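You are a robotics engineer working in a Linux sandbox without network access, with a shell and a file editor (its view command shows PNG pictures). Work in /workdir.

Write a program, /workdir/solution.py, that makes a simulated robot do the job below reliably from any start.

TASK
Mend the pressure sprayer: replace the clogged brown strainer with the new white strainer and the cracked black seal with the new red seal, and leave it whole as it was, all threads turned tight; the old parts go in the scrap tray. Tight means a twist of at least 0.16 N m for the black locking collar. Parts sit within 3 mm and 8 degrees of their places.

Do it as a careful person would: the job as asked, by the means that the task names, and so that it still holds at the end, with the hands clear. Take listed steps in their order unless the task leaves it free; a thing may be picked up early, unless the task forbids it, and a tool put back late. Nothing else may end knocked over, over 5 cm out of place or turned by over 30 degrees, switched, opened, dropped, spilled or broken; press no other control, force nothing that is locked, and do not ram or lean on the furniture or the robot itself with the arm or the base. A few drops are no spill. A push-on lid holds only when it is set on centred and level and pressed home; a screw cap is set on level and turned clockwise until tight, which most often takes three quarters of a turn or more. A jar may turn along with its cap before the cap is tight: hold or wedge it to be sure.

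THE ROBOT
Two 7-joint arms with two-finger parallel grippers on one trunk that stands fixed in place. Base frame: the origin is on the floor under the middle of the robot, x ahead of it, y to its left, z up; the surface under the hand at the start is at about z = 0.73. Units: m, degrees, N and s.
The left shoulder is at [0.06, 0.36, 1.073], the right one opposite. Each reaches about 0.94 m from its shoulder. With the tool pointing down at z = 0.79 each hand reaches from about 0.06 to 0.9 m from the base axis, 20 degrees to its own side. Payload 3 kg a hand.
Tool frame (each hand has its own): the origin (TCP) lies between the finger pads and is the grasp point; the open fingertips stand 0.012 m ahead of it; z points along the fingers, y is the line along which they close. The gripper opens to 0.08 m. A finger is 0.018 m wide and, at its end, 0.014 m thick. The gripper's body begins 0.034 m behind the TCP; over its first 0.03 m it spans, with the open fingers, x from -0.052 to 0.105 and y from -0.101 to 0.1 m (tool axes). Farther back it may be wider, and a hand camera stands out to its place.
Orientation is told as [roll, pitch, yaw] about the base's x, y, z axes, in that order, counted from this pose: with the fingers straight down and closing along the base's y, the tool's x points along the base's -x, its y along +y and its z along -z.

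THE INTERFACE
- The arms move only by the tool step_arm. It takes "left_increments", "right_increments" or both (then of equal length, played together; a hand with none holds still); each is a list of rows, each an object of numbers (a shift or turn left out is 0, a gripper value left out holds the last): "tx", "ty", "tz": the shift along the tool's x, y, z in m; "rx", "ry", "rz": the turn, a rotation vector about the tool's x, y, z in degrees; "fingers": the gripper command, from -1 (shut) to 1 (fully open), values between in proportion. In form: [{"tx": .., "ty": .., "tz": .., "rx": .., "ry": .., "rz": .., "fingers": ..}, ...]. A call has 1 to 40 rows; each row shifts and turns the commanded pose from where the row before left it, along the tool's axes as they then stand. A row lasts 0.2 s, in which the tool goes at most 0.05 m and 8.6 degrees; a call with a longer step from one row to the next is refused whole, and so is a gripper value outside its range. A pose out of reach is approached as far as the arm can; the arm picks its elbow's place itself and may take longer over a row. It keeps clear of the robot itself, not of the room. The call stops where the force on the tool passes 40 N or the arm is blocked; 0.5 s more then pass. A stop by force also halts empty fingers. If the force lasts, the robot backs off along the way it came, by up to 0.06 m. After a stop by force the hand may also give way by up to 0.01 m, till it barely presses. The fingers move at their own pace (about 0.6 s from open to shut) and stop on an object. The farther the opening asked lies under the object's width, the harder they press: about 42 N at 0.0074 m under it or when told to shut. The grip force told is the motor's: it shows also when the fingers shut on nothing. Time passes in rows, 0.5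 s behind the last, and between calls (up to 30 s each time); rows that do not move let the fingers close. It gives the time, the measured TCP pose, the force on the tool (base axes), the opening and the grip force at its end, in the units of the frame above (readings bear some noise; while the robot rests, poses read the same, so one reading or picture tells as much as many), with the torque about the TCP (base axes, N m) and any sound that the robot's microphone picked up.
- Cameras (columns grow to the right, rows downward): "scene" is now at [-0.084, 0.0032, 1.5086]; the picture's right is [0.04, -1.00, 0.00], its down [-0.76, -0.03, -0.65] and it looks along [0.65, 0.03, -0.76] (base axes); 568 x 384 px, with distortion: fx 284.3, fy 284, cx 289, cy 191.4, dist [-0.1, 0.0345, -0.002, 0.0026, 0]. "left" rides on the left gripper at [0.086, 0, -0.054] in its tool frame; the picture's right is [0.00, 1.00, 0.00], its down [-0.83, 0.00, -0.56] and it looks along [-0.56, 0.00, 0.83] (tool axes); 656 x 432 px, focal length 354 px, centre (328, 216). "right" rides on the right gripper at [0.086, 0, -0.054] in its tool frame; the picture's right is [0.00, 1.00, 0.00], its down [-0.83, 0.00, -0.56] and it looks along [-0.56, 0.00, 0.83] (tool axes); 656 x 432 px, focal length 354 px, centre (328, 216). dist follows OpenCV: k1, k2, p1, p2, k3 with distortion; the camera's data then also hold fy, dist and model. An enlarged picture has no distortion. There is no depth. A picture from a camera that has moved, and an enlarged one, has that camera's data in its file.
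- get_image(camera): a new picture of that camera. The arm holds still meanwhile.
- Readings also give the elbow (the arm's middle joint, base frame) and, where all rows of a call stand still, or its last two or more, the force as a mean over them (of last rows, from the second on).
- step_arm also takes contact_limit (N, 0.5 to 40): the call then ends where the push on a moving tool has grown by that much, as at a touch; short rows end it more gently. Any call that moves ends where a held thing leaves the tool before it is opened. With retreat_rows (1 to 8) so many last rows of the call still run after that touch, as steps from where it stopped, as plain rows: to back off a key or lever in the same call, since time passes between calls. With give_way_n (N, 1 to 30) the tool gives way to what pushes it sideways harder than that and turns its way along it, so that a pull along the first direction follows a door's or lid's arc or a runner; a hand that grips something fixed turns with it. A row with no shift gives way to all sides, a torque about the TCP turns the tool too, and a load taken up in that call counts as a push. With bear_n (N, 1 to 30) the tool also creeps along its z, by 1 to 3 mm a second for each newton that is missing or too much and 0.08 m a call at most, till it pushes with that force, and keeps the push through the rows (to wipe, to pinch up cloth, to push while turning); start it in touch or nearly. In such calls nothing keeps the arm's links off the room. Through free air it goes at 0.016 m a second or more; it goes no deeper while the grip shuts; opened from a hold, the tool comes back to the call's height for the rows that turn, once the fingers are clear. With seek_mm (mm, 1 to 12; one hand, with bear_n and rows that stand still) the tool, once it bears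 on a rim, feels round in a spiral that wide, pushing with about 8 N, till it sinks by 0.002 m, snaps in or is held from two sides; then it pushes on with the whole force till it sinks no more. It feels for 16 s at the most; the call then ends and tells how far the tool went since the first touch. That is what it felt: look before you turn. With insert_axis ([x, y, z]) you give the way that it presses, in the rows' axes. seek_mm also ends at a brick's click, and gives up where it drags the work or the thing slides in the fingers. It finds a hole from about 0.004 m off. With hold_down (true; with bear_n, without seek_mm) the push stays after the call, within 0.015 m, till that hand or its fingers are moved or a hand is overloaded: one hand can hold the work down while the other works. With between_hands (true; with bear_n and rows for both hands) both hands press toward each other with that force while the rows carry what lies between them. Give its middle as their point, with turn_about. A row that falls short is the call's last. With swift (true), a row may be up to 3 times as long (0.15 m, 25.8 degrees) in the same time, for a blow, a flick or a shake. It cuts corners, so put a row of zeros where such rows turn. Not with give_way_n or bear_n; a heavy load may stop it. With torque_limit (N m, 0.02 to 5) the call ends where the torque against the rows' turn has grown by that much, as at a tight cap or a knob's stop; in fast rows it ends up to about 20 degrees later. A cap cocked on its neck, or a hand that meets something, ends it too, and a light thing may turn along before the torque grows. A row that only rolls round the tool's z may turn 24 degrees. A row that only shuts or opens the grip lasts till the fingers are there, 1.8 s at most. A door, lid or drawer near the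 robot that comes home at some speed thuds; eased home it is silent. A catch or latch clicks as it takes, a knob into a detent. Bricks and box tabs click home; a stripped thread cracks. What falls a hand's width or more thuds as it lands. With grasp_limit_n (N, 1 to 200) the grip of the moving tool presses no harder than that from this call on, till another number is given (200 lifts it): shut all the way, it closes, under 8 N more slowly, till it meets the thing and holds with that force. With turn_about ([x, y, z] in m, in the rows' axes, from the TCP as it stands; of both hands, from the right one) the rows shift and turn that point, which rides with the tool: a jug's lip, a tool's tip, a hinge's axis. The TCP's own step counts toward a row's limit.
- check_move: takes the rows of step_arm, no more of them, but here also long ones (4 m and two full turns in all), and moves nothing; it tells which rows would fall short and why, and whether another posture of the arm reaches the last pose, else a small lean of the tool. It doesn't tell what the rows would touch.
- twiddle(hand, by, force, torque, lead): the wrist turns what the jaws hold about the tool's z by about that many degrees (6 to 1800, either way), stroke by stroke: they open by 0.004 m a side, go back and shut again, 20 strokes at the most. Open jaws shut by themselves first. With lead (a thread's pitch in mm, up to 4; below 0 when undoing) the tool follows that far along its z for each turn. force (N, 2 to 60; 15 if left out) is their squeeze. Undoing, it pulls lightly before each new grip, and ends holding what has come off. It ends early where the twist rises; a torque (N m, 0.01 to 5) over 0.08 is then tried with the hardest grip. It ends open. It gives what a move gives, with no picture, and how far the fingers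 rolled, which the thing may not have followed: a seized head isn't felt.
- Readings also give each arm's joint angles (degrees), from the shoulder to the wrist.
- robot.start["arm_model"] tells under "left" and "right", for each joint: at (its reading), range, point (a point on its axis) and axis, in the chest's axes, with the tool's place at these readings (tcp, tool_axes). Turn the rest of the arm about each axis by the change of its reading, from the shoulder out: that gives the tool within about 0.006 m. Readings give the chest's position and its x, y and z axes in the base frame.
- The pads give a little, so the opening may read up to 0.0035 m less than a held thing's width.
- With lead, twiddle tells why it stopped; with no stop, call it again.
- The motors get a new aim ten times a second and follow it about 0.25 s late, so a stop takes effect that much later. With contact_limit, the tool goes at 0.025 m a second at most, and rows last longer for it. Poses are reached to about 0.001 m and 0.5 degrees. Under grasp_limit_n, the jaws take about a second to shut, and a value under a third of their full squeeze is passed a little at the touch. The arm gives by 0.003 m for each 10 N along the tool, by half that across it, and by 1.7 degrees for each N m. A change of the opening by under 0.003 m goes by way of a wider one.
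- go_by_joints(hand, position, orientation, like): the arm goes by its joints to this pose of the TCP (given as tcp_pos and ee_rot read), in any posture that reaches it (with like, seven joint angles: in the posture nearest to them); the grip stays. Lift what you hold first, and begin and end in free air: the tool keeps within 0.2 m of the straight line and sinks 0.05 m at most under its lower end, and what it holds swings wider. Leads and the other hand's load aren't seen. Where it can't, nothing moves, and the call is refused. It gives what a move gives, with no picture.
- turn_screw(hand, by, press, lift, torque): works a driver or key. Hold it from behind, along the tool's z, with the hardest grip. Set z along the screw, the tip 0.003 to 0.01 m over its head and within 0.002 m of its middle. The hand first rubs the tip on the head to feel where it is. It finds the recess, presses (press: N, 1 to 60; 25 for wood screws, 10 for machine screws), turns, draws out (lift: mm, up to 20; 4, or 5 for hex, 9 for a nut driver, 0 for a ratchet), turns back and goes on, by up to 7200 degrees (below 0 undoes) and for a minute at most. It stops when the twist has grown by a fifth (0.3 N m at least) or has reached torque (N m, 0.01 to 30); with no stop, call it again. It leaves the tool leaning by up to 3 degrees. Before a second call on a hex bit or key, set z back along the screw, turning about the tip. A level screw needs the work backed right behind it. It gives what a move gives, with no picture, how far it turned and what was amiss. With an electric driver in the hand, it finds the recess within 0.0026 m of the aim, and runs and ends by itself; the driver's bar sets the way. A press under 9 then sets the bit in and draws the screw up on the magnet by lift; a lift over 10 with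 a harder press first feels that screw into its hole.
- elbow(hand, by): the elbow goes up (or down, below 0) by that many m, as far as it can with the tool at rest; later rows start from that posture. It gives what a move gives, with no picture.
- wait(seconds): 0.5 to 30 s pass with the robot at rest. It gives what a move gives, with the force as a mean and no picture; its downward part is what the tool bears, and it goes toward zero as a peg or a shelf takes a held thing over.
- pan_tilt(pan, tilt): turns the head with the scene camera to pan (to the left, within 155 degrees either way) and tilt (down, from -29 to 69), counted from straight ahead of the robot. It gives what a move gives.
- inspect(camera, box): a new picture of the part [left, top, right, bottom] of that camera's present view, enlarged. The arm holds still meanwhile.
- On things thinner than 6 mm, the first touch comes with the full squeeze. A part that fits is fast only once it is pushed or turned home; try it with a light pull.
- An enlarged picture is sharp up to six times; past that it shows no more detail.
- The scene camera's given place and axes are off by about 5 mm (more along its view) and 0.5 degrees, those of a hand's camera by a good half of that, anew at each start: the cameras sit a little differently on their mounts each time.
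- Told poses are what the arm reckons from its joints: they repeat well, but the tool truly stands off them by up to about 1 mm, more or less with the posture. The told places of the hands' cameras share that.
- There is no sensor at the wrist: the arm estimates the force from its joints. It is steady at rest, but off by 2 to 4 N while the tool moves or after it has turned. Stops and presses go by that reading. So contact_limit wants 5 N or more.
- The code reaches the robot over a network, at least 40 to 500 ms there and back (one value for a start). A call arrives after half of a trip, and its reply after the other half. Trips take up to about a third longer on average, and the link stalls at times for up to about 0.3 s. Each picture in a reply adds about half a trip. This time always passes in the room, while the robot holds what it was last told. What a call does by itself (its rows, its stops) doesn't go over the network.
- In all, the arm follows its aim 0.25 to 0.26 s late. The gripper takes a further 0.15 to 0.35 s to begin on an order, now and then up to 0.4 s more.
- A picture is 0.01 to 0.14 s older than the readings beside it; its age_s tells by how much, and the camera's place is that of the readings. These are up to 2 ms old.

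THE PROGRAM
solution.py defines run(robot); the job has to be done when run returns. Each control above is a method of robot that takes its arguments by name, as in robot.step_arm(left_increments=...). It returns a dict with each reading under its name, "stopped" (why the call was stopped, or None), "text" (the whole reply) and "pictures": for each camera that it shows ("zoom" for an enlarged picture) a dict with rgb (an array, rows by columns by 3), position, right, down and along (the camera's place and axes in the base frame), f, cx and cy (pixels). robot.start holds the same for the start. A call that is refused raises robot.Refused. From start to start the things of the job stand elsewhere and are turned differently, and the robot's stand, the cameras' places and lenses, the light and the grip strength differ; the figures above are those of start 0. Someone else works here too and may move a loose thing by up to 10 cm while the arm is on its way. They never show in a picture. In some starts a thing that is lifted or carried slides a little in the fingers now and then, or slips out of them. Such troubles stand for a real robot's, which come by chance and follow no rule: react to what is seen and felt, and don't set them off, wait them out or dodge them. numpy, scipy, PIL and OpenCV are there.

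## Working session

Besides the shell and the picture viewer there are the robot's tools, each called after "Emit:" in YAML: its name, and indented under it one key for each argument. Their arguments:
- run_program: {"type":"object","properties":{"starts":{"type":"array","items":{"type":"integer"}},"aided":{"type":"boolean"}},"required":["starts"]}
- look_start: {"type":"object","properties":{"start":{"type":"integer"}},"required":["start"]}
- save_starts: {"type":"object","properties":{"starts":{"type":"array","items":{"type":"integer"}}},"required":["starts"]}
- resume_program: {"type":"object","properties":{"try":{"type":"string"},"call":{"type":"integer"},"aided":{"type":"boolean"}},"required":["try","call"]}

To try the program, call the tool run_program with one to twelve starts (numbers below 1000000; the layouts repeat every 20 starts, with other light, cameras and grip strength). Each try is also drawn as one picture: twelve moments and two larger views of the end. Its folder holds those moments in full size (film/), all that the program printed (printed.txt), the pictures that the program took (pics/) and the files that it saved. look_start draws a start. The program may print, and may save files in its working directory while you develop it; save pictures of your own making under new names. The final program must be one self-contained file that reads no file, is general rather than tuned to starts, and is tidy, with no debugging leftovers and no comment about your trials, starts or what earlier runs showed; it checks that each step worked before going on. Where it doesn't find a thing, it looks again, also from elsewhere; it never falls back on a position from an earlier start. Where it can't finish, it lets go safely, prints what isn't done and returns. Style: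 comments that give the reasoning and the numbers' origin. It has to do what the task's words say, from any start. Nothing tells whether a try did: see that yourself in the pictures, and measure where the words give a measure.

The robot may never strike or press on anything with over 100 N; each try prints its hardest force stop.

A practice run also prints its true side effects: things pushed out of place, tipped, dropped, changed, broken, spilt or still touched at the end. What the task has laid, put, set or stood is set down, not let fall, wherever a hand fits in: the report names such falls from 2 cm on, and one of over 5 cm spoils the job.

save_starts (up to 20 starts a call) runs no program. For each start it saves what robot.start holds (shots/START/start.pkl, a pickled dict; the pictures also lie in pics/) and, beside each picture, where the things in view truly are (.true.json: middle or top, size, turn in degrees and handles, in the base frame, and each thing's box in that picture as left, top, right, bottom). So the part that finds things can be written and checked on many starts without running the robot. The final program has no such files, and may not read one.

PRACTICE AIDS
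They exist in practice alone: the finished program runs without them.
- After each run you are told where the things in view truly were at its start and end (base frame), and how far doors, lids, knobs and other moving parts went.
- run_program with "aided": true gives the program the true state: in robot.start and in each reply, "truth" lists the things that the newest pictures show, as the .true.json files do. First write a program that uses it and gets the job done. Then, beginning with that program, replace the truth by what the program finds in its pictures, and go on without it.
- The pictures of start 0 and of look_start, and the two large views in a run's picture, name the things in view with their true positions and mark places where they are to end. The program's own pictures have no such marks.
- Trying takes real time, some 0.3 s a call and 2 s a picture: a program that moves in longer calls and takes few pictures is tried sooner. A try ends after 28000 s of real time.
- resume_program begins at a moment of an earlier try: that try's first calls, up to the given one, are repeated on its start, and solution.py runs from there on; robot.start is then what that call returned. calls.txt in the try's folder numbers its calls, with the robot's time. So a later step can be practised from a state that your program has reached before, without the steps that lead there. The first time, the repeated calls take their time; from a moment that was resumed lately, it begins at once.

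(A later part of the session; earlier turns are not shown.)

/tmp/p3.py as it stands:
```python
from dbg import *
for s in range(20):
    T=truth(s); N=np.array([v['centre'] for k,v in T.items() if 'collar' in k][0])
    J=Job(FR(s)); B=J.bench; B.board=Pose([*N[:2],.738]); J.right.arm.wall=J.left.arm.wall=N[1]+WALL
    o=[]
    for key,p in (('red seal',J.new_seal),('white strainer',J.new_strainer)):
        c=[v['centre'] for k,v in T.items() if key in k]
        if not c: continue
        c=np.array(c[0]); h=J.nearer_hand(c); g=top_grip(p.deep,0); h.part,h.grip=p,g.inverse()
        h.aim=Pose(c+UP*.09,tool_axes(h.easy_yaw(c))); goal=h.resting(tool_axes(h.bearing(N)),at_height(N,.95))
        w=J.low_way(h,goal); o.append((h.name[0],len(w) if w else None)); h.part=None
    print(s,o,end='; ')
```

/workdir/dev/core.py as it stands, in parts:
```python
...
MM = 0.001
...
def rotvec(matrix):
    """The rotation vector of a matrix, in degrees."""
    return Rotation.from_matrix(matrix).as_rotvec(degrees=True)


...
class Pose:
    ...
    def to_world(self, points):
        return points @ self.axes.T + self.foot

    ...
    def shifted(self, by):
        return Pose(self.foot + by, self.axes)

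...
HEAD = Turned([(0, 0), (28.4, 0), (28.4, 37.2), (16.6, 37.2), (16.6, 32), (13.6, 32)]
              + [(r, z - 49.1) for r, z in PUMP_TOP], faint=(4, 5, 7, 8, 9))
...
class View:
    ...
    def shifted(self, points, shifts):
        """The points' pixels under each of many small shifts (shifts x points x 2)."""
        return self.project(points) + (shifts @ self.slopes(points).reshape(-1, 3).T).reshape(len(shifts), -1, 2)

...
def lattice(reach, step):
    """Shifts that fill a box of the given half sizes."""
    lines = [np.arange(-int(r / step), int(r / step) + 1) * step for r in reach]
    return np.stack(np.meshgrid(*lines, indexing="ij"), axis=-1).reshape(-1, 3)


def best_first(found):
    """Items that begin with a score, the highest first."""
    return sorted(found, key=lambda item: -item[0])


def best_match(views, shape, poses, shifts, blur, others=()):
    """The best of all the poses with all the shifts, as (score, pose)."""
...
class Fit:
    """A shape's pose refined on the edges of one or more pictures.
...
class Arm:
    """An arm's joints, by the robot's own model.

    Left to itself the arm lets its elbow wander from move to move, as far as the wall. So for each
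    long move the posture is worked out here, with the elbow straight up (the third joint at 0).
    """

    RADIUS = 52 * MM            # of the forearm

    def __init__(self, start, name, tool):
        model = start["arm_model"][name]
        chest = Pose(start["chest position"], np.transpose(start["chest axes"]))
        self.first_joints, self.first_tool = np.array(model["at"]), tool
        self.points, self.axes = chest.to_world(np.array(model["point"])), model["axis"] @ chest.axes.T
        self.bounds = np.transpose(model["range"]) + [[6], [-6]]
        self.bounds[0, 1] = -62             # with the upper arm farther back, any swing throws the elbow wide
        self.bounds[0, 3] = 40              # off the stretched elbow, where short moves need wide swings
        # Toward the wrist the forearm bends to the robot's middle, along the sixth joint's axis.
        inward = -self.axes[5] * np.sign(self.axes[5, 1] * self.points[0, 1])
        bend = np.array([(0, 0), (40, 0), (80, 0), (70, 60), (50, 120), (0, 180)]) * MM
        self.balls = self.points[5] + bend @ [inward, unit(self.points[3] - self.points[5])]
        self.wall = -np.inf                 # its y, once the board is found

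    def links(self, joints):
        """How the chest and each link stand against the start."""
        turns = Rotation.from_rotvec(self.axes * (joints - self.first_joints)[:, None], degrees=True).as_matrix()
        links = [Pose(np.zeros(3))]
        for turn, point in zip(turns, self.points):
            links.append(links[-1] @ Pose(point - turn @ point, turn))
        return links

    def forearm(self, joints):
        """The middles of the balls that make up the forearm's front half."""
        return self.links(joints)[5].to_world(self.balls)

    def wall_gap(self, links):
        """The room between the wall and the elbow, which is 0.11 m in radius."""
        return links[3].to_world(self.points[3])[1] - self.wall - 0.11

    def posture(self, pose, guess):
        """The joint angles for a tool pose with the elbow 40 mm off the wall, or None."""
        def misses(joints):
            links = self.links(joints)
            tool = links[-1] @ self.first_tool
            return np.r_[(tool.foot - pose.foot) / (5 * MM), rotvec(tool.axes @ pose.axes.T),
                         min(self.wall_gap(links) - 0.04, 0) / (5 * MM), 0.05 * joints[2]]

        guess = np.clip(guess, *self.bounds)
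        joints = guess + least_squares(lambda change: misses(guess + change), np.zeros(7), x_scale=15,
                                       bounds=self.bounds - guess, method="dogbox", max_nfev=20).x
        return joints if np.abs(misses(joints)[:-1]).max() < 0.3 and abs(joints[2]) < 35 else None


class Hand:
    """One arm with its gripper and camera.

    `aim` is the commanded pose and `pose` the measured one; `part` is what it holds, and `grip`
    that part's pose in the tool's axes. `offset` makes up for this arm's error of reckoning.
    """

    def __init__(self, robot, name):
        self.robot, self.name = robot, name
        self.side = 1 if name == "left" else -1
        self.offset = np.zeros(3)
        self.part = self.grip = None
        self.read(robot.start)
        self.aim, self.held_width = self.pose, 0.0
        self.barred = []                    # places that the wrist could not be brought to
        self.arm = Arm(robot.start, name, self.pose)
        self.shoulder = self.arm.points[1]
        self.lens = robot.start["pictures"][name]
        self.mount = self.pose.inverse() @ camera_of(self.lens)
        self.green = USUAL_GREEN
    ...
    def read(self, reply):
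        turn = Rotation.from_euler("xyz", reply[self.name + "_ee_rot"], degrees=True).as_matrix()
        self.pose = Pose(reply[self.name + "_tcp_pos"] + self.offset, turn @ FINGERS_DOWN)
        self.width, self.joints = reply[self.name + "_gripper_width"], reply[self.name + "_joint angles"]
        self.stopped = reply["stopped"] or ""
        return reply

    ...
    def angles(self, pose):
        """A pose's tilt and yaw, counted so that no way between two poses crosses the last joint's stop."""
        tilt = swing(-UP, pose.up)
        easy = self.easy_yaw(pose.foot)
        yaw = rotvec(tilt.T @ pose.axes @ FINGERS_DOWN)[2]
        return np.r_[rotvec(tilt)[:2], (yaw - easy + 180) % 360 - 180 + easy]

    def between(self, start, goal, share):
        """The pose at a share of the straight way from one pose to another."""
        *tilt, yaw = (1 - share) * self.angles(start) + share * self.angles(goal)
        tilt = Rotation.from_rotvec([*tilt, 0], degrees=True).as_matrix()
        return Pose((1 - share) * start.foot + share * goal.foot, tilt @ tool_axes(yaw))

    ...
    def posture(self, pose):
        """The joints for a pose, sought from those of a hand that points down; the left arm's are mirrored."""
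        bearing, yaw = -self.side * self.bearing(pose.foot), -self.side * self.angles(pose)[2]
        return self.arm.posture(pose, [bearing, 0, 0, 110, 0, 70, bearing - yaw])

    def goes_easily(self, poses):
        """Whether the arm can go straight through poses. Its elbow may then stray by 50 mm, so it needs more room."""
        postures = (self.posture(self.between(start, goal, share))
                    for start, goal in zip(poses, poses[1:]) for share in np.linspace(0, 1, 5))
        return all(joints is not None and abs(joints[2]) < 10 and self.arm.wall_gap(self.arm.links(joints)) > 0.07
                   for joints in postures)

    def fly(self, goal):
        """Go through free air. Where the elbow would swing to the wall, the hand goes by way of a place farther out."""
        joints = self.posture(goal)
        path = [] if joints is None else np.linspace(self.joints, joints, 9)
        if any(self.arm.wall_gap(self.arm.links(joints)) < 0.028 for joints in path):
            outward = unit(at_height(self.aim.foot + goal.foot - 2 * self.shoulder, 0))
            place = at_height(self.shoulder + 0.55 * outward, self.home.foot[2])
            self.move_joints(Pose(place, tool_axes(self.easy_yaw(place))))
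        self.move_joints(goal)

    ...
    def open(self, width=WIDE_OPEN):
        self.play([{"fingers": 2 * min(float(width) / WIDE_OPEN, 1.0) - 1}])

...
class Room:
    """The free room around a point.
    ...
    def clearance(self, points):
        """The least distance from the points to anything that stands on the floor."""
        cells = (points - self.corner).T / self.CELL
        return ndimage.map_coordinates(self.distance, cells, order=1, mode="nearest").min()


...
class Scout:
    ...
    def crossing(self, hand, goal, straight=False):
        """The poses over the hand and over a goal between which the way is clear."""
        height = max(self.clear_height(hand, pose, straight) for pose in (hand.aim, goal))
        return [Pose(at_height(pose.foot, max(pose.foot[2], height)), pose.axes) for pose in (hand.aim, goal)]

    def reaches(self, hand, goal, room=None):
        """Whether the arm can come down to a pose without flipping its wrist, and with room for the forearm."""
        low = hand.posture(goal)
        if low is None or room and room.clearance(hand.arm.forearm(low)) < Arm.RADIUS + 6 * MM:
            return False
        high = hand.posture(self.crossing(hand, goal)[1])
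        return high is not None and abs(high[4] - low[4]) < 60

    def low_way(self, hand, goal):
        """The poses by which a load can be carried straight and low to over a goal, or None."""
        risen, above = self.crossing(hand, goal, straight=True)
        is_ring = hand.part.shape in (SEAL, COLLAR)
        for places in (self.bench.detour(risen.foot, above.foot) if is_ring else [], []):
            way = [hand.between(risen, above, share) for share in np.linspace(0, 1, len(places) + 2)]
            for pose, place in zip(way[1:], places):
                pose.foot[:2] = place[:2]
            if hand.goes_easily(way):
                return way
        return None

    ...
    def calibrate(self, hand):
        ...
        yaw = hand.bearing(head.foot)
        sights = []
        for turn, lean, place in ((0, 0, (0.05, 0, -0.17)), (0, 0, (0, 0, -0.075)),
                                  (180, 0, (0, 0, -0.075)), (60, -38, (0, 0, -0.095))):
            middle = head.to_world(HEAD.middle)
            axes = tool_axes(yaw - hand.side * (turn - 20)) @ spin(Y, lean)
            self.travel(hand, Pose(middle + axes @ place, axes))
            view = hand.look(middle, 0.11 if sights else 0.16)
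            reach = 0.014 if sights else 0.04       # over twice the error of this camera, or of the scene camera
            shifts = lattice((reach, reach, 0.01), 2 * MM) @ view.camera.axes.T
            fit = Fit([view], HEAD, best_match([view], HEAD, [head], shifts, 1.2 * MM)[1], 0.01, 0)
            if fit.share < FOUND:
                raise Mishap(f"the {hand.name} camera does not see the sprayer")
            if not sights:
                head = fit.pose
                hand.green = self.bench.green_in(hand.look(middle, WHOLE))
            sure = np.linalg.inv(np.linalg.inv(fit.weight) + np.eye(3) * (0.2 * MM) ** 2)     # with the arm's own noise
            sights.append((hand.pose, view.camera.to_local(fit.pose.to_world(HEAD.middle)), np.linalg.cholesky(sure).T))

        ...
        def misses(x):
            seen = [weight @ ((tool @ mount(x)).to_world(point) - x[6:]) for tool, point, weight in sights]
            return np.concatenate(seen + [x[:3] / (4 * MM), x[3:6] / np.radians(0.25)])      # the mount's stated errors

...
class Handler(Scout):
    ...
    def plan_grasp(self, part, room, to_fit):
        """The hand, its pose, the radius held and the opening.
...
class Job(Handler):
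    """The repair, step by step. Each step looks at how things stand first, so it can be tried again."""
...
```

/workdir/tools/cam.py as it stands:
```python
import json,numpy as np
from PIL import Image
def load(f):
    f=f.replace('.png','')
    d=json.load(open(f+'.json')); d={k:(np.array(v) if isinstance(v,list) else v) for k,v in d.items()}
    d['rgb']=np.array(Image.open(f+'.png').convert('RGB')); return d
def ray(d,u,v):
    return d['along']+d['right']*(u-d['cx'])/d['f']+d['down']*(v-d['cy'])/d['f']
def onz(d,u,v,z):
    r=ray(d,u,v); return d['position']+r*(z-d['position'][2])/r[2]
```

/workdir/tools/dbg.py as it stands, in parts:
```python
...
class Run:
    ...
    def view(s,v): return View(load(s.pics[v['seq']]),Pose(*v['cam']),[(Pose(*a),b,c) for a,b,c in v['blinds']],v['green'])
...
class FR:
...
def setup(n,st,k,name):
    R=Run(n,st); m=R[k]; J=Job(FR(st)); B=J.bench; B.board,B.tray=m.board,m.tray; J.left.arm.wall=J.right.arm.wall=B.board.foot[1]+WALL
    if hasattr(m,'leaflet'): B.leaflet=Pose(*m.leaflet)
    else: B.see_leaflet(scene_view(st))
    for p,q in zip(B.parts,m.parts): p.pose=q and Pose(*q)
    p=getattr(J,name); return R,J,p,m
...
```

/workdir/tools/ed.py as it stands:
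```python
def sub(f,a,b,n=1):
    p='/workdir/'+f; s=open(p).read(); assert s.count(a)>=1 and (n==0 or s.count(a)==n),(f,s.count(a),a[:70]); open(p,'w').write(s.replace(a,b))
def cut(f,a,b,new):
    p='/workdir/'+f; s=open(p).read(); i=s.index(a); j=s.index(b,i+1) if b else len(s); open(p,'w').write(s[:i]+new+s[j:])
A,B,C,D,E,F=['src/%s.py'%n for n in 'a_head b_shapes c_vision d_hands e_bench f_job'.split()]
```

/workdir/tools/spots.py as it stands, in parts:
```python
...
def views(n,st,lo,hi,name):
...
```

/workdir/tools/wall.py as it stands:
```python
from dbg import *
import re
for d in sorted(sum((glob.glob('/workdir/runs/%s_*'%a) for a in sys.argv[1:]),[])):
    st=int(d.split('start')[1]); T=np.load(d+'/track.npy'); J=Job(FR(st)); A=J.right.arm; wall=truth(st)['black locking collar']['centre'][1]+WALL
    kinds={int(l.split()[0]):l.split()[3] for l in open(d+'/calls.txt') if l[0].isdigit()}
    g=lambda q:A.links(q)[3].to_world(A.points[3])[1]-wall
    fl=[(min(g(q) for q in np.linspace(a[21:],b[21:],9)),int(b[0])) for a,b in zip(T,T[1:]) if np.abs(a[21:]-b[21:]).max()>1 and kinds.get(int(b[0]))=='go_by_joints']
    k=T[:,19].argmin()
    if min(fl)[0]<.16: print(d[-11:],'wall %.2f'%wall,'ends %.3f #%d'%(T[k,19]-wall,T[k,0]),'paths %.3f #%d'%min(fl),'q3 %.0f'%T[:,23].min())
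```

```bash
cd /workdir/tools && python3 - <<'EOF'
from ed import *
sub(F,'''            reach = 0.014 if sights else 0.04       # over twice the error of this camera, or of the scene camera
            shifts = lattice((reach, reach, 0.01), 2 * MM) @ view.camera.axes.T
''','''            shifts = lattice((0.045, 0.045, 0.03), 2 * MM) @ view.camera.axes.T      # many times any camera's error
''')
EOF
cd /workdir; cat > /tmp/c2.py <<'EOF'
from dbg import *
worst=0;n=0
for d in sorted(glob.glob('/workdir/runs/02[389]_start*')):
    a,b=d.split('/')[-1].split('_start'); R=Run(int(a),int(b))
    ks=[i for i,r in enumerate(R.R) if r['who']=='calibrate']
    if len(ks)!=8: continue
    for k in ks:
        r=R[k]; v=r.views[0]; g=r.pose.shifted(np.random.randn(3)*8*MM)
        f=Fit([v],HEAD,best_match([v],HEAD,[g],lattice((0.045, 0.045, 0.03), 2 * MM) @ v.camera.axes.T,1.2*MM)[1],.01,0)
        e=np.linalg.norm(f.pose.foot-r.pose.foot)/MM; n+=1
        if e>.5: print(d,k,e,f.share,r.share)
        worst=max(worst,e)
print(n,worst)
EOF
time ./py /tmp/c2.py
```

```text
/workdir/runs/023_start62 3 0.6756258343056887 0.6104868913857678 0.8768656716417911
/workdir/runs/023_start65 4 4.00905767891186 0.5371024734982333 0.8586572438162544
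/workdir/runs/023_start69 8 5.343822600123917 0.35587188612099646 0.8692579505300353
/workdir/runs/028_start100 4 6.415416139777104 0.9395017793594306 0.5587188612099644
/workdir/runs/028_start102 3 0.5769796251284202 0.9056603773584906 0.939622641509434
/workdir/runs/028_start103 7 0.8891743117785781 0.8314606741573034 0.9101123595505618
/workdir/runs/028_start107 2 1.5464431612457659 0.7105263157894737 0.8876404494382022
/workdir/runs/028_start111 6 1.0836877520469246 0.6404494382022472 0.9026217228464419
/workdir/runs/029_start112 3 1.4014018452173267 0.7806691449814126 0.9253731343283582
/workdir/runs/029_start112 6 4.2288586261211245 0.4419475655430712 0.8909774436090225
/workdir/runs/029_start118 3 2.5744388253018426 0.29213483146067415 0.9138576779026217
/workdir/runs/029_start118 4 5.4738096399819485 0.8865248226950354 0.5387323943661971
/workdir/runs/029_start118 6 2.8782689442558316 0.22932330827067668 0.8872180451127819
/workdir/runs/029_start118 7 4.055239886506588 0.4393939393939394 0.9060150375939849
/workdir/runs/029_start121 2 2.5467016557247972 0.37358490566037733 0.8759398496240601
280 6.415416139777104
real	1m0.031s
user	1m43.087s
sys	0m10.601s
```

```bash
cd /workdir && awk '/install new seal/{p=1} /install pump/{p=0} p' runs/029_start118/log.txt | grep -v 'leaflet\|see_loose\|pick_up\|find new\|install new' | cut -c1-215; echo; awk '/install new seal/{p=1} /install pump/{p=0} p' runs/029_start127/log.txt | tail -18 | cut -c1-200
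```

```text
#261 399s    rec r89 shown new seal OK 0.68 sc 0.72 0.61 tint 0.99 [78.5 -324.5 -180.7] tilt 2.33 
#264 403s    rec r91 shown new seal OK 0.91 sc 0.75 0.53 tint 0.99 [78.3 -321.6 -185.0] tilt 15.65 
#264 403s    fit r93 look_for SEAL 0.89 [78.3 -321.7 -184.9] tilt 15.18
#273 413s    choose r95 right cost 8.97 clear 15.84 [-7.1 -12.0 -63.5] [77.6 -325.0 13.6] [23.0 64.0]
#276 425s take right new seal
#278 426s    rec r96 take new seal NO 0.09 sc 0.12 0.10 tint 0.01 [87.1 -321.1 -185.3] tilt 33.44 
#278 426s !!! Mishap the new seal is no longer where it was
#283 433s    rec r98 shown new seal NO 0.12 sc 0.15 0.14 tint 0.01 [91.4 -326.7 -177.6] tilt 38.12 
#283 433s    rec r100 shown new seal OK 0.75 sc 0.76 0.68 tint 0.99 [44.6 -373.6 -185.0] tilt 7.88 
#286 438s    rec r102 shown new seal OK 0.92 sc 0.77 0.63 tint 0.99 [46.4 -371.6 -185.9] tilt 0.25 
#286 438s    fit r104 look_for SEAL 0.86 [45.3 -371.9 -183.8] tilt 0.68
#313 472s    choose r106 right cost 6.94 clear 18.01 [-1.8 -19.3 -5.8] [44.4 -371.9 8.6] [23.0 64.0]
#316 483s take right new seal
#318 485s    rec r107 take new seal OK 0.93 sc 0.66 0.47 tint 0.99 [42.9 -370.5 -183.5] tilt 0.65 
#320 489s      > step_arm the right forearm leant on something, up to 42 N | stopped in row 8 (right hand): the arm was blocked
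#320 489s    feel 40.00 left 11.31 off [0.0 0.0 0.0] F [-1.4 -1.7 -0.8]
#321 490s !!! Mishap the fingers did not close on the new seal
#326 498s    rec r109 shown new seal OK 0.66 sc 0.76 0.69 tint 0.99 [46.5 -370.9 -184.4] tilt 3.92 
#329 502s    rec r111 shown new seal OK 0.90 sc 0.77 0.61 tint 0.99 [46.4 -371.0 -185.9] tilt 0.32 
#329 502s    fit r113 look_for SEAL 0.89 [47.1 -370.7 -187.2] tilt 0.55
#356 536s    choose r115 right cost 7.42 clear 16.21 [-2.2 -20.3 -7.3] [45.9 -370.7 8.9] [23.0 64.0]
#359 548s take right new seal
#361 549s    rec r116 take new seal OK 0.95 sc 0.67 0.46 tint 0.99 [42.8 -370.5 -183.5] tilt 0.62 
#363 553s      > step_arm the right forearm leant on something, up to 12 N | stopped in row 6 (right hand): the arm was blocked (forearm on something outside)
#363 553s    feel 40.00 left 17.35 off [0.0 0.0 0.0] F [1.4 0.1 1.1]
#364 554s      > step_arm the right forearm leant on something, up to 12 N
#364 554s !!! Mishap the fingers did not close on the new seal
#365 555s      > step_arm the right forearm leant on something, up to 15 N
#369 561s    rec r118 shown new seal OK 0.75 sc 0.76 0.69 tint 0.99 [47.5 -370.9 -184.5] tilt 0.28 
#372 565s    rec r120 shown new seal OK 0.92 sc 0.77 0.63 tint 0.99 [45.7 -371.0 -185.2] tilt 0.25 
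#372 565s    fit r122 look_for SEAL 0.88 [47.5 -370.9 -188.3] tilt 0.61
#399 600s    choose r124 right cost 7.37 clear 16.82 [-5.0 -19.9 -15.0] [46.4 -370.6 8.8] [23.0 64.0]
#402 612s      > step_arm the right forearm leant on something, up to 62 N | stopped in row 6 (right hand): the arm was blocked (forearm on something outside)
#402 612s !!! Mishap the right hand was held up on its way
#403 614s      > step_arm the right forearm leant on something, up to 26 N
#406 618s    rec r125 shown new seal OK 0.75 sc 0.76 0.68 tint 0.99 [47.0 -371.6 -184.3] tilt 0.27 
#409 622s    rec r127 shown new seal OK 0.91 sc 0.78 0.61 tint 0.99 [46.1 -371.7 -185.2] tilt 0.33 
#409 622s    fit r129 look_for SEAL 0.88 [47.0 -371.6 -186.7] tilt 0.27
#436 657s    choose r131 right cost 7.32 clear 15.58 [-3.5 -19.8 -10.5] [45.9 -371.5 8.7] [23.0 64.0]
#439 668s take right new seal
#441 670s    rec r132 take new seal OK 0.94 sc 0.66 0.49 tint 0.99 [42.8 -370.3 -183.7] tilt 0.73 
#443 672s      > step_arm the right forearm leant on something, up to 26 N | stopped in row 4 (right hand): the arm was blocked (forearm on something outside)
#443 672s    feel 40.00 left 28.99 off [0.0 0.0 0.0] F [-0.2 -1.1 0.5]
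#444 673s      > step_arm the right forearm leant on something, up to 10 N
#444 673s !!! Mishap the fingers did not close on the new seal
#445 674s      > step_arm the right forearm leant on something, up to 11 N
#449 680s    rec r134 shown new seal OK 0.74 sc 0.76 0.69 tint 0.99 [47.2 -371.1 -184.6] tilt 0.09 
#452 685s    rec r136 shown new seal OK 0.90 sc 0.76 0.65 tint 0.99 [46.6 -371.4 -185.9] tilt 0.27 
#452 685s    fit r138 look_for SEAL 0.87 [47.2 -371.3 -187.0] tilt 0.33
#479 719s    choose r140 right cost 5.56 clear 13.38 [-13.4 -6.7 115.1] [46.8 -370.6 8.3] [23.0 64.0]
#482 728s take right new seal
#484 729s    rec r141 take new seal OK 0.98 sc 0.76 0.49 tint 0.99 [44.6 -369.7 -183.5] tilt 0.34 
#486 734s    feel 40.00 left -0.06 off [0.2 -0.3 -0.1] F [1.6 0.7 2.1]
#487 735s    shut right True 44.40
#487 735s    take way [0.0 0.0 1.0]
#488 737s lower_into right
#493 744s    grip r143 new seal 0.93 [-5.1 -0.3 18.9] was [-3.8 0.0 16.0] lean [16.3 0.7] 
#493 744s    fit r144 lower_into STRAINER 0.67 [0.4 0.5 -74.8] tilt 0.00
#493 744s    fit r145 lower_into STRAINER 0.73 [0.4 1.0 -75.0] tilt 0.00
#496 746s    grip r146 new seal 0.95 [-5.0 -0.3 18.8] was [-5.1 -0.3 18.9] lean [16.1 0.1] 
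#496 746s    fit r147 lower_into STRAINER 0.78 [0.5 0.9 -74.8] tilt 0.00
#496 746s    fit r148 lower_into STRAINER 0.70 [1.1 0.6 -74.8] tilt 0.00
#498 750s    feel 8.17 left 0.19 off [-0.2 0.5 0.2] F [0.2 -0.7 0.3]
#502 754s    rec r149 see_on_tank new seal OK 0.97 sc 0.67 tint 0.95 [-0.9 0.1 6.6] tilt 0.65 
#502 754s    fit r150 see_on_tank SEAL 0.97 [-0.9 0.0 6.7] tilt 0.61
#502 754s    fit r151 see_on_tank SEAL 0.95 [-0.8 0.5 6.1] tilt 0.00

#288 439s    shut right True 44.80
#288 439s    take way [0.0 0.0 1.0]
#289 440s lower_into right
#292 447s    grip r104 new seal 0.96 [-0.6 -0.1 13.8] was [-0.1 0.0 14.0] lean [-0.0 -0.2] 
#292 447s    fit r105 lower_into STRAINER 0.88 [0.1 0.1 -74.6] tilt 0.00
#292 447s    fit r106 lower_into STRAINER 0.89 [-0.0 -0.1 -74.6] tilt 0.00
#295 450s    grip r107 new seal 0.95 [-0.6 -0.1 13.8] was [-0.6 -0.1 13.8] lean [0.0 -0.2] 
#295 450s    fit r108 lower_into STRAINER 0.87 [-0.1 0.2 -74.5] tilt 0.00
#295 450s    fit r109 lower_into STRAINER 0.88 [-0.0 0.6 -74.7] tilt 0.00
#297 453s    feel 8.52 left 3.69 off [0.6 0.7 3.7] F [-1.2 -1.1 4.7]
#301 457s    rec r110 see_on_tank new seal OK 0.92 sc 0.66 tint 0.98 [0.3 0.5 7.5] tilt 3.20 
#301 457s    fit r111 see_on_tank SEAL 0.92 [0.3 0.4 7.6] tilt 3.18
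#301 457s    fit r112 see_on_tank SEAL 0.69 [0.6 0.3 6.0] tilt 0.00
#301 457s !!! Mishap the new seal does not sit right
#301 457s install new seal
#307 466s    rec r113 see_on_tank new seal OK 0.96 sc 0.66 tint 0.97 [0.2 1.3 7.7] tilt 3.11 
#307 466s    fit r114 see_on_tank SEAL 0.95 [0.2 1.4 7.7] tilt 3.12
#307 466s    fit r115 see_on_tank SEAL 0.81 [0.7 -0.1 6.1] tilt 0.00
```

```bash
cd /workdir && grep -l 'leant' runs/02[3-9]*/log.txt; ./py tools/wall.py 029; python3 - <<'EOF'
import numpy as np
np.set_printoptions(precision=3,suppress=True,linewidth=200)
T=np.load('/workdir/runs/029_start118/track.npy')
for a,b in ((313,322),(357,364),(400,403),(480,488)):
  for r in T[(T[:,0]>=a)&(T[:,0]<=b)]:
    print(int(r[0]),int(r[1]),r[15:18],r[18:21],r[21:].round())
  print()
EOF
```

```text
runs/025_start97/log.txt
runs/028_start111/log.txt
runs/029_start118/log.txt
29_start112 wall -0.60 ends 0.149 #210 paths 0.149 #210 q3 -11
29_start114 wall -0.60 ends 0.150 #254 paths 0.151 #254 q3 -1
29_start116 wall -0.55 ends 0.156 #254 paths 0.157 #257 q3 -6
29_start117 wall -0.55 ends 0.157 #210 paths 0.157 #251 q3 -5
29_start118 wall -0.55 ends 0.114 #402 paths 0.147 #262 q3 -22
29_start119 wall -0.55 ends 0.160 #253 paths 0.159 #253 q3 -10
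29_start121 wall -0.60 ends 0.157 #264 paths 0.157 #264 q3 -1
29_start131 wall -0.55 ends 0.198 #56 paths 0.158 #5 q3 -0
314 476 [ 0.597 -0.098  1.114] [ 0.215 -0.251  1.339] [  35.   21.    1.   85.  -27.   97. -105.]
315 481 [ 0.449 -0.232  1.061] [-0.032 -0.395  1.384] [ 20. -32.  -0. 157. -14.  38.  35.]
316 483 [ 0.449 -0.232  0.796] [ 0.233 -0.366  1.35 ] [ -11.   18.   20.  147. -108.   10.  119.]
317 484 [ 0.45  -0.232  0.796] [ 0.234 -0.366  1.349] [ -11.   18.   20.  147. -108.   10.  119.]
319 486 [ 0.447 -0.23   0.792] [ 0.238 -0.383  1.346] [ -20.   20.   28.  147. -109.   14.  118.]
320 489 [ 0.447 -0.217  0.763] [ 0.271 -0.431  1.312] [ -33.   31.   42.  146. -114.   25.  118.]
321 490 [ 0.447 -0.217  0.763] [ 0.271 -0.431  1.312] [ -33.   31.   42.  146. -114.   25.  118.]
322 491 [ 0.449 -0.232  0.796] [ 0.237 -0.419  1.341] [ -36.   23.   43.  148. -108.   19.  113.]

357 541 [ 0.599 -0.096  1.114] [ 0.217 -0.25   1.337] [  34.   21.    2.   84.  -28.   98. -104.]
358 545 [ 0.451 -0.23   1.061] [-0.032 -0.393  1.385] [ 20. -32.   0. 157. -14.  37.  38.]
359 548 [ 0.45  -0.23   0.797] [ 0.236 -0.397  1.346] [ -28.   20.   36.  148. -109.   17.  119.]
360 549 [ 0.45  -0.231  0.797] [ 0.236 -0.397  1.346] [ -28.   20.   36.  148. -109.   17.  119.]
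362 550 [ 0.447 -0.23   0.791] [ 0.24  -0.398  1.343] [ -27.   21.   36.  148. -108.   17.  118.]
363 552 [ 0.448 -0.229  0.769] [ 0.263 -0.435  1.318] [ -35.   30.   43.  146. -113.   23.  119.]
364 553 [ 0.448 -0.229  0.769] [ 0.263 -0.435  1.318] [ -35.   30.   43.  146. -114.   23.  119.]

400 603 [ 0.6   -0.097  1.115] [ 0.217 -0.251  1.338] [  34.   21.    2.   84.  -27.   97. -105.]
401 608 [ 0.452 -0.23   1.061] [-0.027 -0.389  1.386] [ 20. -31.   2. 156. -17.  40.  48.]
402 611 [ 0.449 -0.228  0.797] [ 0.238 -0.436  1.336] [ -43.   26.   52.  149. -103.   27.  118.]
403 614 [ 0.449 -0.228  1.038] [-0.042 -0.322  1.381] [ -2. -32.  25. 158.   1.  34.  35.]

480 723 [ 0.6   -0.097  1.114] [ 0.216 -0.25   1.338] [  35.   21.    1.   84.  -27.   97. -105.]
481 726 [ 0.451 -0.231  1.06 ] [ 0.016 -0.38   1.396] [ 24. -23.  -0. 145. -18.  59. -82.]
482 728 [ 0.452 -0.23   0.796] [ 0.212 -0.308  1.358] [ 20.  15.  -3. 150. -48.  19. -52.]
483 729 [ 0.451 -0.23   0.796] [ 0.212 -0.309  1.358] [ 20.  15.  -3. 150. -48.  19. -52.]
485 731 [ 0.45  -0.23   0.792] [ 0.215 -0.307  1.356] [ 20.  16.  -3. 150. -48.  19. -52.]
486 733 [ 0.449 -0.229  0.751] [ 0.249 -0.29   1.33 ] [ 23.  24.  -7. 146. -55.  15. -44.]
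487 735 [ 0.449 -0.229  0.752] [ 0.248 -0.289  1.33 ] [ 24.  24.  -7. 146. -56.  15. -43.]
488 736 [ 0.452 -0.231  0.797] [ 0.212 -0.309  1.358] [ 20.  15.  -3. 150. -47.  20. -52.]
```

```bash
cd /workdir && cat > /tmp/k1.py <<'EOF'
from dbg import *
S=[]
for d in sorted(glob.glob('/workdir/runs/02[3-9]_start*/track.npy')):
    st=int(d.split('start')[1].split('/')[0]); T=np.load(d)
    if len(T)<10: continue
    for name,o in (('left',2),('right',15)):
        for a,b in zip(T,T[1:]):
            if b[0]-a[0]==1 and np.hypot(*(b[o:o+2]-a[o:o+2]))<.004 and a[o+2]-b[o+2]>.1:
                S.append((d,int(b[0]),st,name,a[o+6:o+13],b[o+6:o+13]))
print(len(S)); pickle.dump(S,open('/tmp/S.pkl','wb'))
J=Job(FR(3))
def follow(arm,q,goal,W=np.ones(7),n=25):
    q=q.copy(); start=arm.links(q)[-1]@arm.first_tool
    for s in np.r_[np.linspace(0,1,n)[1:],1]:
        L=arm.links(q); tool=L[-1]@arm.first_tool
        ax=np.array([l.axes@a for l,a in zip(L,arm.axes)]); pt=np.array([l.to_world(p) for l,p in zip(L,arm.points)])
        Jm=np.c_[np.cross(ax,tool.foot-pt),ax].T
        e=np.r_[start.foot*(1-s)+s*goal.foot-tool.foot,np.radians(rotvec(goal.axes@tool.axes.T))]
        q+=np.degrees(W*(np.linalg.pinv(Jm*W)@e))
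    return q
out=[]
for d,n,st,name,a,b in S:
    arm=getattr(J,name).arm; goal=arm.links(b)[-1]@arm.first_tool
    q=follow(arm,a,goal); h=getattr(J,name); p=h.posture(goal)
    out.append((abs(q-b).max(),d[14:27],n,name,a,b,q,p))
e=np.array([o[0] for o in out]); print(np.percentile(e,[50,90,99]))
e=np.array([abs(o[7]-o[5]).max() for o in out if o[7] is not None]); print(np.percentile(e,[50,90,99]))
for o in best_first(out)[:12]: print(*o[1:4],*[None if x is None else x.round().astype(int) for x in o[4:]])
print(J.right.arm.bounds)
EOF
./py /tmp/k1.py
```

```text
285
[ 0.83  5.04 42.9 ]
[ 1.1   3.49 18.59]
024_start71/t 346 left [ -2 -47  -1 164  -1  64 -41] [ 45  -5 -55 174 -23  10 -26] [ -1  -3  -2 175   0   9 -42] None
024_start77/t 131 left [ -3 -48   0 161   0  67 -40] [ 49   0 -51 174   3   6 -43] [ -2   0   0 174   1   6 -41] None
023_start57/t 347 left [ -2 -47  -1 164   0  63 -45] [-42  -3  44 174  18   9 -58] [  0  -3  -2 174   3   9 -47] None
024_start77/t 374 left [ -2 -46  -1 163   0  64 -42] [ 36  -3 -44 174 -13   9 -34] [ -1  -3  -1 174   1   9 -43] None
029_start118/ 402 right [ 20 -31   2 156 -17  40  48] [ -43   26   52  149 -103   27  118] [  -1   16   12  148 -101   12  124] None
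024_start74/t 358 left [  7 -46   0 163   0  63 -43] [-26  -3  36 173  11   9 -50] [  6  -2   0 174   0   9 -43] None
024_start74/t 421 left [  7 -47   0 162  -1  65 -43] [ 39  -3 -36 174 -11   9 -36] [  7  -2   0 174  -1   8 -43] None
029_start118/ 439 right [ 20 -32   1 157 -15  38  42] [ -31   22   40  148 -106   19  118] [  -5   17   15  147 -106   11  124] None
029_start118/ 359 right [ 20 -32   0 157 -14  37  38] [ -28   20   36  148 -109   17  119] [  -9   18   18  147 -110   11  123] None
029_start118/ 276 right [ 24 -17   2 143 -15  47  99] [ 43  19 -22 147 -32   8 118] [ 24  18  -5 145 -48  12 130] [ 47  19 -24 148 -26   8 113]
024_start78/t 314 right [ 24 -15   2 140 -12  53 107] [ 40  19 -16 146 -20  15 118] [ 25  18  -3 145 -33  17 127] [ 45  19 -21 146 -14  14 113]
025_start98/t 332 right [ 23 -18   2 145 -14  45  95] [ 38  19 -18 148 -37   6 119] [ 25  19  -7 146 -51   9 128] [ 43  20 -21 148 -30   5 113]
[[-158.  -62. -158.   40. -158.  -27. -203.]
 [ 158.   93.  158.  168.  158.  173.  113.]]
```

```bash
cd /workdir && cat > /tmp/k2.py <<'EOF'
from dbg import *
S=pickle.load(open('/tmp/S.pkl','rb'))
J=Job(FR(3))
def follow(self,joints,poses,slack):
    joints=np.array(joints,float); low,high=self.bounds+[[-slack],[slack]]
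    for pose in poses:
        links=self.links(joints); tool=links[-1]@self.first_tool
        axes=np.array([l.axes@a for l,a in zip(links,self.axes)])
        levers=tool.foot-[l.to_world(p) for l,p in zip(links,self.points)]
        rates=np.c_[np.radians(np.cross(axes,levers)),axes].T
        miss=np.r_[pose.foot-tool.foot,rotvec(pose.axes@tool.axes.T)]
        wanted=joints+np.linalg.pinv(rates)@miss
        joints+=np.linalg.pinv(rates*((wanted>low)&(wanted<high)))@miss
    return joints
for slack in (6,0):
  out=[]; t=time.time()
  for d,n,st,name,a,b in S:
    h=getattr(J,name); arm=h.arm; goal=arm.links(b)[-1]@arm.first_tool; start=arm.links(a)[-1]@arm.first_tool
    q=follow(arm,a,[h.between(start,goal,s) for s in np.linspace(0,1,25)],slack)
    el=lambda q:arm.links(q)[3].to_world(arm.points[3])
    out.append((np.linalg.norm(el(q)-el(b))/MM,d[14:27],n,name,a,b,q))
  print(slack,np.percentile([o[0] for o in out],[50,90,97]),(time.time()-t)/len(S))
  for o in best_first(out)[:14]: print('%.0f'%o[0],*o[1:4],*[x.round().astype(int) for x in o[4:]])
EOF
./py /tmp/k2.py
```

```text
6 [ 1.79 11.21 96.74] 0.014166066521092466
533 027_start7/tr 50 right [ 13 -61   0 131 -26  86  15] [ 13 -76  -2 164 -29  70  23] [161 -68 -10 103 -17 179 149]
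308 023_start57/t 347 left [ -2 -47  -1 164   0  63 -45] [-42  -3  44 174  18   9 -58] [-1058    57  1401   145  1192    35  -850]
276 024_start74/t 358 left [  7 -46   0 163   0  63 -43] [-26  -3  36 173  11   9 -50] [-1837   -42  2449   174  2041    41 -1411]
246 024_start71/t 346 left [ -2 -47  -1 164  -1  64 -41] [ 45  -5 -55 174 -23  10 -26] [ 145  -44 -215  174 -219   39  113]
216 024_start74/t 421 left [  7 -47   0 162  -1  65 -43] [ 39  -3 -36 174 -11   9 -36] [ 151  -36 -216  174 -222   31  108]
196 027_start7/tr 61 right [ 13 -62   0 131 -26  86  15] [ 14 -77  -2 164 -29  70  23] [-293  -31   83  -31  404 -200 -381]
164 029_start118/ 402 right [ 20 -31   2 156 -17  40  48] [ -43   26   52  149 -103   27  118] [-147    8  159  164  -82   17  113]
135 024_start77/t 374 left [ -2 -46  -1 163   0  64 -42] [ 36  -3 -44 174 -13   9 -34] [ 364   -1 -500  174 -425  -16  248]
121 024_start77/t 131 left [ -3 -48   0 161   0  67 -40] [ 49   0 -51 174   3   6 -43] [-1327     6  1750   174  1498     5 -1056]
74 029_start118/ 439 right [ 20 -32   1 157 -15  38  42] [ -31   22   40  148 -106   19  118] [ -50   33   58  151 -107   33  112]
32 029_start118/ 359 right [ 20 -32   0 157 -14  37  38] [ -28   20   36  148 -109   17  119] [ -40   24   48  149 -109   22  116]
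29 029_start118/ 316 right [ 20 -32   0 157 -14  38  35] [ -11   18   20  147 -108   10  119] [ -28   19   36  148 -108   14  117]
18 026_start7/tr 6 right [ 29  16  -5 115   2  50 113] [ 34  36  -9 115  11  30 107] [ 28  36  -3 115   4  29 111]
15 027_start7/tr 6 right [ 18   9   2 133 -46  14  62] [  25   36   -8  117 -100    5  118] [  20   35   -3  117 -101    8  117]
0 [  1.96  12.22 139.31] 0.01523400440550687
635 027_start7/tr 50 right [ 13 -61   0 131 -26  86  15] [ 13 -76  -2 164 -29  70  23] [  22  148  -98  167  -21  223 -262]
517 027_start7/tr 61 right [ 13 -62   0 131 -26  86  15] [ 14 -77  -2 164 -29  70  23] [-812  -62  474  180  624  -13 -598]
490 027_start7/tr 6 right [ 18   9   2 133 -46  14  62] [  25   36   -8  117 -100    5  118] [-286 -218  289  132  -28 -210  108]
451 029_start118/ 439 right [ 20 -32   1 157 -15  38  42] [ -31   22   40  148 -106   19  118] [-201   67  209  226  -76  -27  102]
398 028_start111/ 563 left [ -2 -38  -1 158   0  60 -40] [  0   2  -2 167   2  11 -41] [-2233   -64  2642   168  1627    68 -1164]
384 028_start111/ 603 left [  9 -40   0 155   0  80   0] [  9  -3   1 168   0  31  -1] [-324   68  378  168  192   42 -153]
283 024_start77/t 374 left [ -2 -46  -1 163   0  64 -42] [ 36  -3 -44 174 -13   9 -34] [ 1009   -50 -1129   168  -927    57   675]
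208 023_start57/t 347 left [ -2 -47  -1 164   0  63 -45] [-42  -3  44 174  18   9 -58] [-6432   -15  7051   162  5880   -10 -4659]
146 029_start118/ 402 right [ 20 -31   2 156 -17  40  48] [ -43   26   52  149 -103   27  118] [ 404    1 -392  156  -63    9   88]
133 024_start74/t 358 left [  7 -46   0 163   0  63 -43] [-26  -3  36 173  11   9 -50] [-4885   -42  5347   167  4421    49 -3509]
130 024_start71/t 408 left [  7 -45   1 161   5  62 -58] [ 22   0  -6 171  31   7 -78] [ -72  -21   97  165   74   25 -107]
120 024_start78/t 314 right [ 24 -15   2 140 -12  53 107] [ 40  19 -16 146 -20  15 118] [-204    5  228  156  -16   25  112]
101 024_start74/t 421 left [  7 -47   0 162  -1  65 -43] [ 39  -3 -36 174 -11   9 -36] [ 562   -3 -663  178 -501   -4  349]
87 029_start118/ 359 right [ 20 -32   0 157 -14  37  38] [ -28   20   36  148 -109   17  119] [ -57   31   64  150 -109   30  112]
```

```bash
cd /workdir/tools && python3 - <<'EOF'
from ed import *
sub(D,'''        self.bounds = np.transpose(model["range"]) + [[6], [-6]]
''','''        self.stops = np.transpose(model["range"]) + [[2], [-2]]
        self.bounds = self.stops + [[4], [-4]]          # of the postures that are asked for
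''')
sub(D,'''        return joints if np.abs(misses(joints)[:-1]).max() < 0.3 and abs(joints[2]) < 35 else None
''','''        return joints if np.abs(misses(joints)[:-1]).max() < 0.3 and abs(joints[2]) < 35 else None

    def follow(self, joints, poses):
        """The joints after going through close-set poses, or None if the arm would be thrown about or near the wall.

        On a straight way the arm turns its joints as little as it can; for one at its stop, the elbow swings.
        """
        for pose in poses:
            links = self.links(joints)
            tool = links[-1] @ self.first_tool
            axes = np.array([link.axes @ axis for link, axis in zip(links, self.axes)])
            levers = tool.foot - [link.to_world(point) for link, point in zip(links, self.points)]
            rates = np.c_[np.radians(np.cross(axes, levers)), axes].T
            miss = np.r_[pose.foot - tool.foot, rotvec(pose.axes @ tool.axes.T)]
            wanted = joints + np.linalg.pinv(rates) @ miss
            free = wanted == np.clip(wanted, *self.stops)
            step = np.linalg.pinv(rates * free) @ miss
            joints = joints + step
            if free.sum() < 6 or np.abs(step).max() > 20 or self.wall_gap(self.links(joints)) < self.LEAST_GAP:
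                return None
        return joints
''')
sub(D,'''    RADIUS = 52 * MM            # of the forearm
''','''    RADIUS = 52 * MM            # of the forearm
    LEAST_GAP = 28 * MM         # between elbow and wall: twice what the elbow strays from the way worked out here
''')
sub(D,'self.arm.wall_gap(self.arm.links(joints)) < 0.028','self.arm.wall_gap(self.arm.links(joints)) < Arm.LEAST_GAP')
cut(D,'    def goes_easily','    def fly(','''    def follow(self, joints, poses):
        """The joints after going straight from pose to pose, or None."""
        return self.arm.follow(joints, (self.between(start, goal, share)
                                        for start, goal in zip(poses, poses[1:]) for share in np.linspace(0, 1, 25)))

''')
cut(F,'    def reaches(','    def low_way','''    def reaches(self, hand, goal, room=None):
        """Whether the arm can come down to a pose without flipping its wrist, and with room for the forearm."""
        above = self.crossing(hand, goal)[1]
        high = hand.posture(above)
        low = None if high is None else hand.follow(high, [above, goal])
        return (low is not None and abs(high[4] - low[4]) < 75
                and (not room or room.clearance(hand.arm.forearm(low)) > Arm.RADIUS + 6 * MM))

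''')
sub(F,'if hand.goes_easily(way):','if hand.follow(hand.joints, [hand.aim, *way, goal]) is not None:')
sub(D,'''        self.width, self.joints = reply[self.name + "_gripper_width"], reply[self.name + "_joint angles"]''',
'''        self.width, self.joints = reply[self.name + "_gripper_width"], np.array(reply[self.name + "_joint angles"])''')
EOF
cd /workdir; awk 'length>120' src/*.py; sed -i 's/goal=h.resting/h.joints=h.posture(h.aim); goal=h.resting/' /tmp/p3.py; ./py /tmp/p3.py; echo; ./py - <<'EOF'
from dbg import *
for k in (95,106):
    R,J,p,m=setup(29,118,k,'new_seal'); room=Room(J.bench,m.views,p.pose.to_world(p.shape.middle),p); J.setbacks=1
    for h in (J.left,J.right): h.aim=h.home
    t=time.time(); h,pose,*r=J.plan_grasp(p,room,True); a=J.crossing(h,pose)[1]; q=h.follow(h.posture(a),[a,pose])
    print(h.name,h.angles(pose),q,h.arm.wall_gap(h.arm.links(q)),time.time()-t)
EOF
./py tools/nominal.py
```

```text
0 [('r', 3), ('r', 2)]; 1 [('r', 3), ('l', 2)]; 2 [('r', 3), ('r', 2)]; 3 [('r', 3), ('r', 2)]; 4 [('r', 4), ('l', 2)]; 5 [('r', 3), ('r', 2)]; 6 [('r', 2), ('r', 2)]; 7 [('r', 4), ('r', 2)]; 8 [('r', 3), ('l', 2)]; 9 [('r', 4), ('l', 2)]; 10 [('r', 3), ('r', 2)]; 11 [('l', 2), ('l', 2)]; 12 [('l', 3), ('r', 2)]; 13 [('l', 3), ('l', 2)]; 14 [('r', 4), ('r', 2)]; 15 [('l', 3), ('r', 2)]; 16 [('r', 3), ('r', 2)]; 17 [('r', 3), ('r', 2)]; 18 [('r', 3), ('l', 2)]; 19 [('r', 3), ('l', 2)]; 
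right [ -7.09 -12.01 -63.45] [ 47.04  29.19 -24.24 145.15 -27.07   0.13 116.89] 0.21805906447237455 1.6582667827606201
right [-13.43  -5.54 114.33] [ 24.33  24.44  -8.17 145.95 -53.34  13.94 -45.02] 0.1541062240410106 2.200791835784912
 0 | r  0 T p9 c30 up 3s | r  0 T p9 c16 up 3s | l  0 T p9 c16 up 3s | l  0 T p9 c67 up 4s 
 1 | l 20 T p9 c17 up 3s | r  0 T p9 c16 up 3s | l  0 T p9 c16 up 3s | l  0 T p9 c67 up 4s 
 2 | r  0 T p9 c51 up 4s | r  0 T p9 c27 up 2s | l  0 T p9 c16 up 3s | l  0 T p9 c67 up 4s 
 3 | r  0 T p9 c40 up 4s | r  0 T p9 c18 up 2s | l  0 T p9 c16 up 3s | l  0 T p9 c67 up 4s 
 4 | l  0 T p9 c21 up 3s | r  0 T p9 c13 up 2s | l  0 T p9 c16 up 3s | l  0 T p9 c67 up 4s 
 5 | r  0 T p9 c45 up 4s | r 10 T p9 c20 up 2s | l  0 T p9 c16 up 3s | l  0 T p9 c74 up 4s 
 6 | r  0 T p9 c53 up 3s | r  0 T p9 c18 up 3s | l  0 T p9 c16 up 3s | l  0 T p9 c67 up 4s 
 7 | -- | r  0 T p9 c16 up 3s | l  0 T p9 c16 up 3s | l  0 T p9 c67 up 4s 
 8 | l 15 T p9 c14 up 3s | r  0 T p9 c15 up 2s | l  0 T p9 c16 up 3s | l  0 T p9 c67 up 4s 
 9 | l  0 T p9 c16 up 3s | r  0 T p9 c16 up 3s | l  0 T p9 c16 up 3s | l  0 T p9 c67 up 4s 
10 | r  0 T p9 c20 up 4s | r  0 T p9 c16 up 3s | l  0 T p9 c16 up 3s | l  0 T p9 c67 up 4s 
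11 | l  0 T p9 c26 up 3s | l 20 T p9 c17 up 2s | l  0 T p9 c16 up 3s | l 10 T p9 c19 up 3s 
12 | r  0 T p9 c34 up 3s | l 10 T p9 c21 up 2s | l  0 T p9 c16 up 3s | l  0 T p9 c67 up 4s 
13 | l  0 T p9 c37 up 3s | l 10 T p9 c15 up 2s | l  0 T p9 c16 up 3s | l  0 T p9 c67 up 4s 
14 | r  0 T p9 c16 up 3s | r  0 T p9 c10 up 2s | l  0 T p9 c16 up 3s | l 10 T p9 c44 up 3s 
15 | -- | l 10 T p9 c20 up 2s | l  0 T p9 c16 up 3s | l  0 T p9 c67 up 4s 
16 | r  0 T p9 c24 up 4s | r  0 T p9 c24 up 3s | l  0 T p9 c16 up 3s | l 10 T p9 c19 up 3s 
17 | r  0 T p9 c39 up 3s | r  0 T p9 c31 up 3s | l  0 T p9 c16 up 3s | l 10 T p9 c19 up 3s 
18 | l  0 T p9 c16 up 3s | r  0 T p9 c16 up 3s | l  0 T p9 c16 up 3s | l 10 T p9 c19 up 3s 
19 | l  5 T p9 c14 up 3s | r  0 T p9 c25 up 2s | l  0 T p9 c16 up 3s | l  0 T p9 c67 up 4s 
```

```bash
cd /workdir; cat > /tmp/c2.py <<'EOF'
from dbg import *
res=[];t=0
for d in sorted(glob.glob('/workdir/runs/02[34589]_start*')):
    a,b=d.split('/')[-1].split('_start'); R=Run(int(a),int(b))
    ks=[i for i,r in enumerate(R.R) if r['who']=='calibrate']
    if len(ks)!=8: continue
    for k in ks:
        r=R[k]; v=r.views[0]; g=r.pose.shifted(np.random.randn(3)*8*MM); t0=time.time()
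        for reach,step in (((0.045,0.045,0.03),2*MM),((6*MM,6*MM,0.012),0.7*MM)):
            _,g=best_match([v],HEAD,[g],lattice(reach,step)@v.camera.axes.T,0.7*step)
        f=Fit([v],HEAD,g,.01,0,reach=MM); t+=time.time()-t0
        e=np.linalg.norm(f.pose.foot-r.pose.foot)/MM; res.append((e,f.share,r.share))
        if e>.6 or f.share<.75: print(d,k,'%.1f %.2f %.2f'%res[-1])
res=np.array(res); print(len(res),t/len(res),np.percentile(res[:,1],[0,1,5,50]),np.percentile(res[:,2],[0,1,5,50]))
EOF
time ./py /tmp/c2.py
```

```text
/workdir/runs/028_start100 4 6.4 0.94 0.56
/workdir/runs/029_start118 4 5.5 0.88 0.54
440 0.20935826897621154 [0.79 0.81 0.83 0.89] [0.54 0.81 0.83 0.89]
real	1m40.150s
user	2m56.819s
sys	0m17.339s
```

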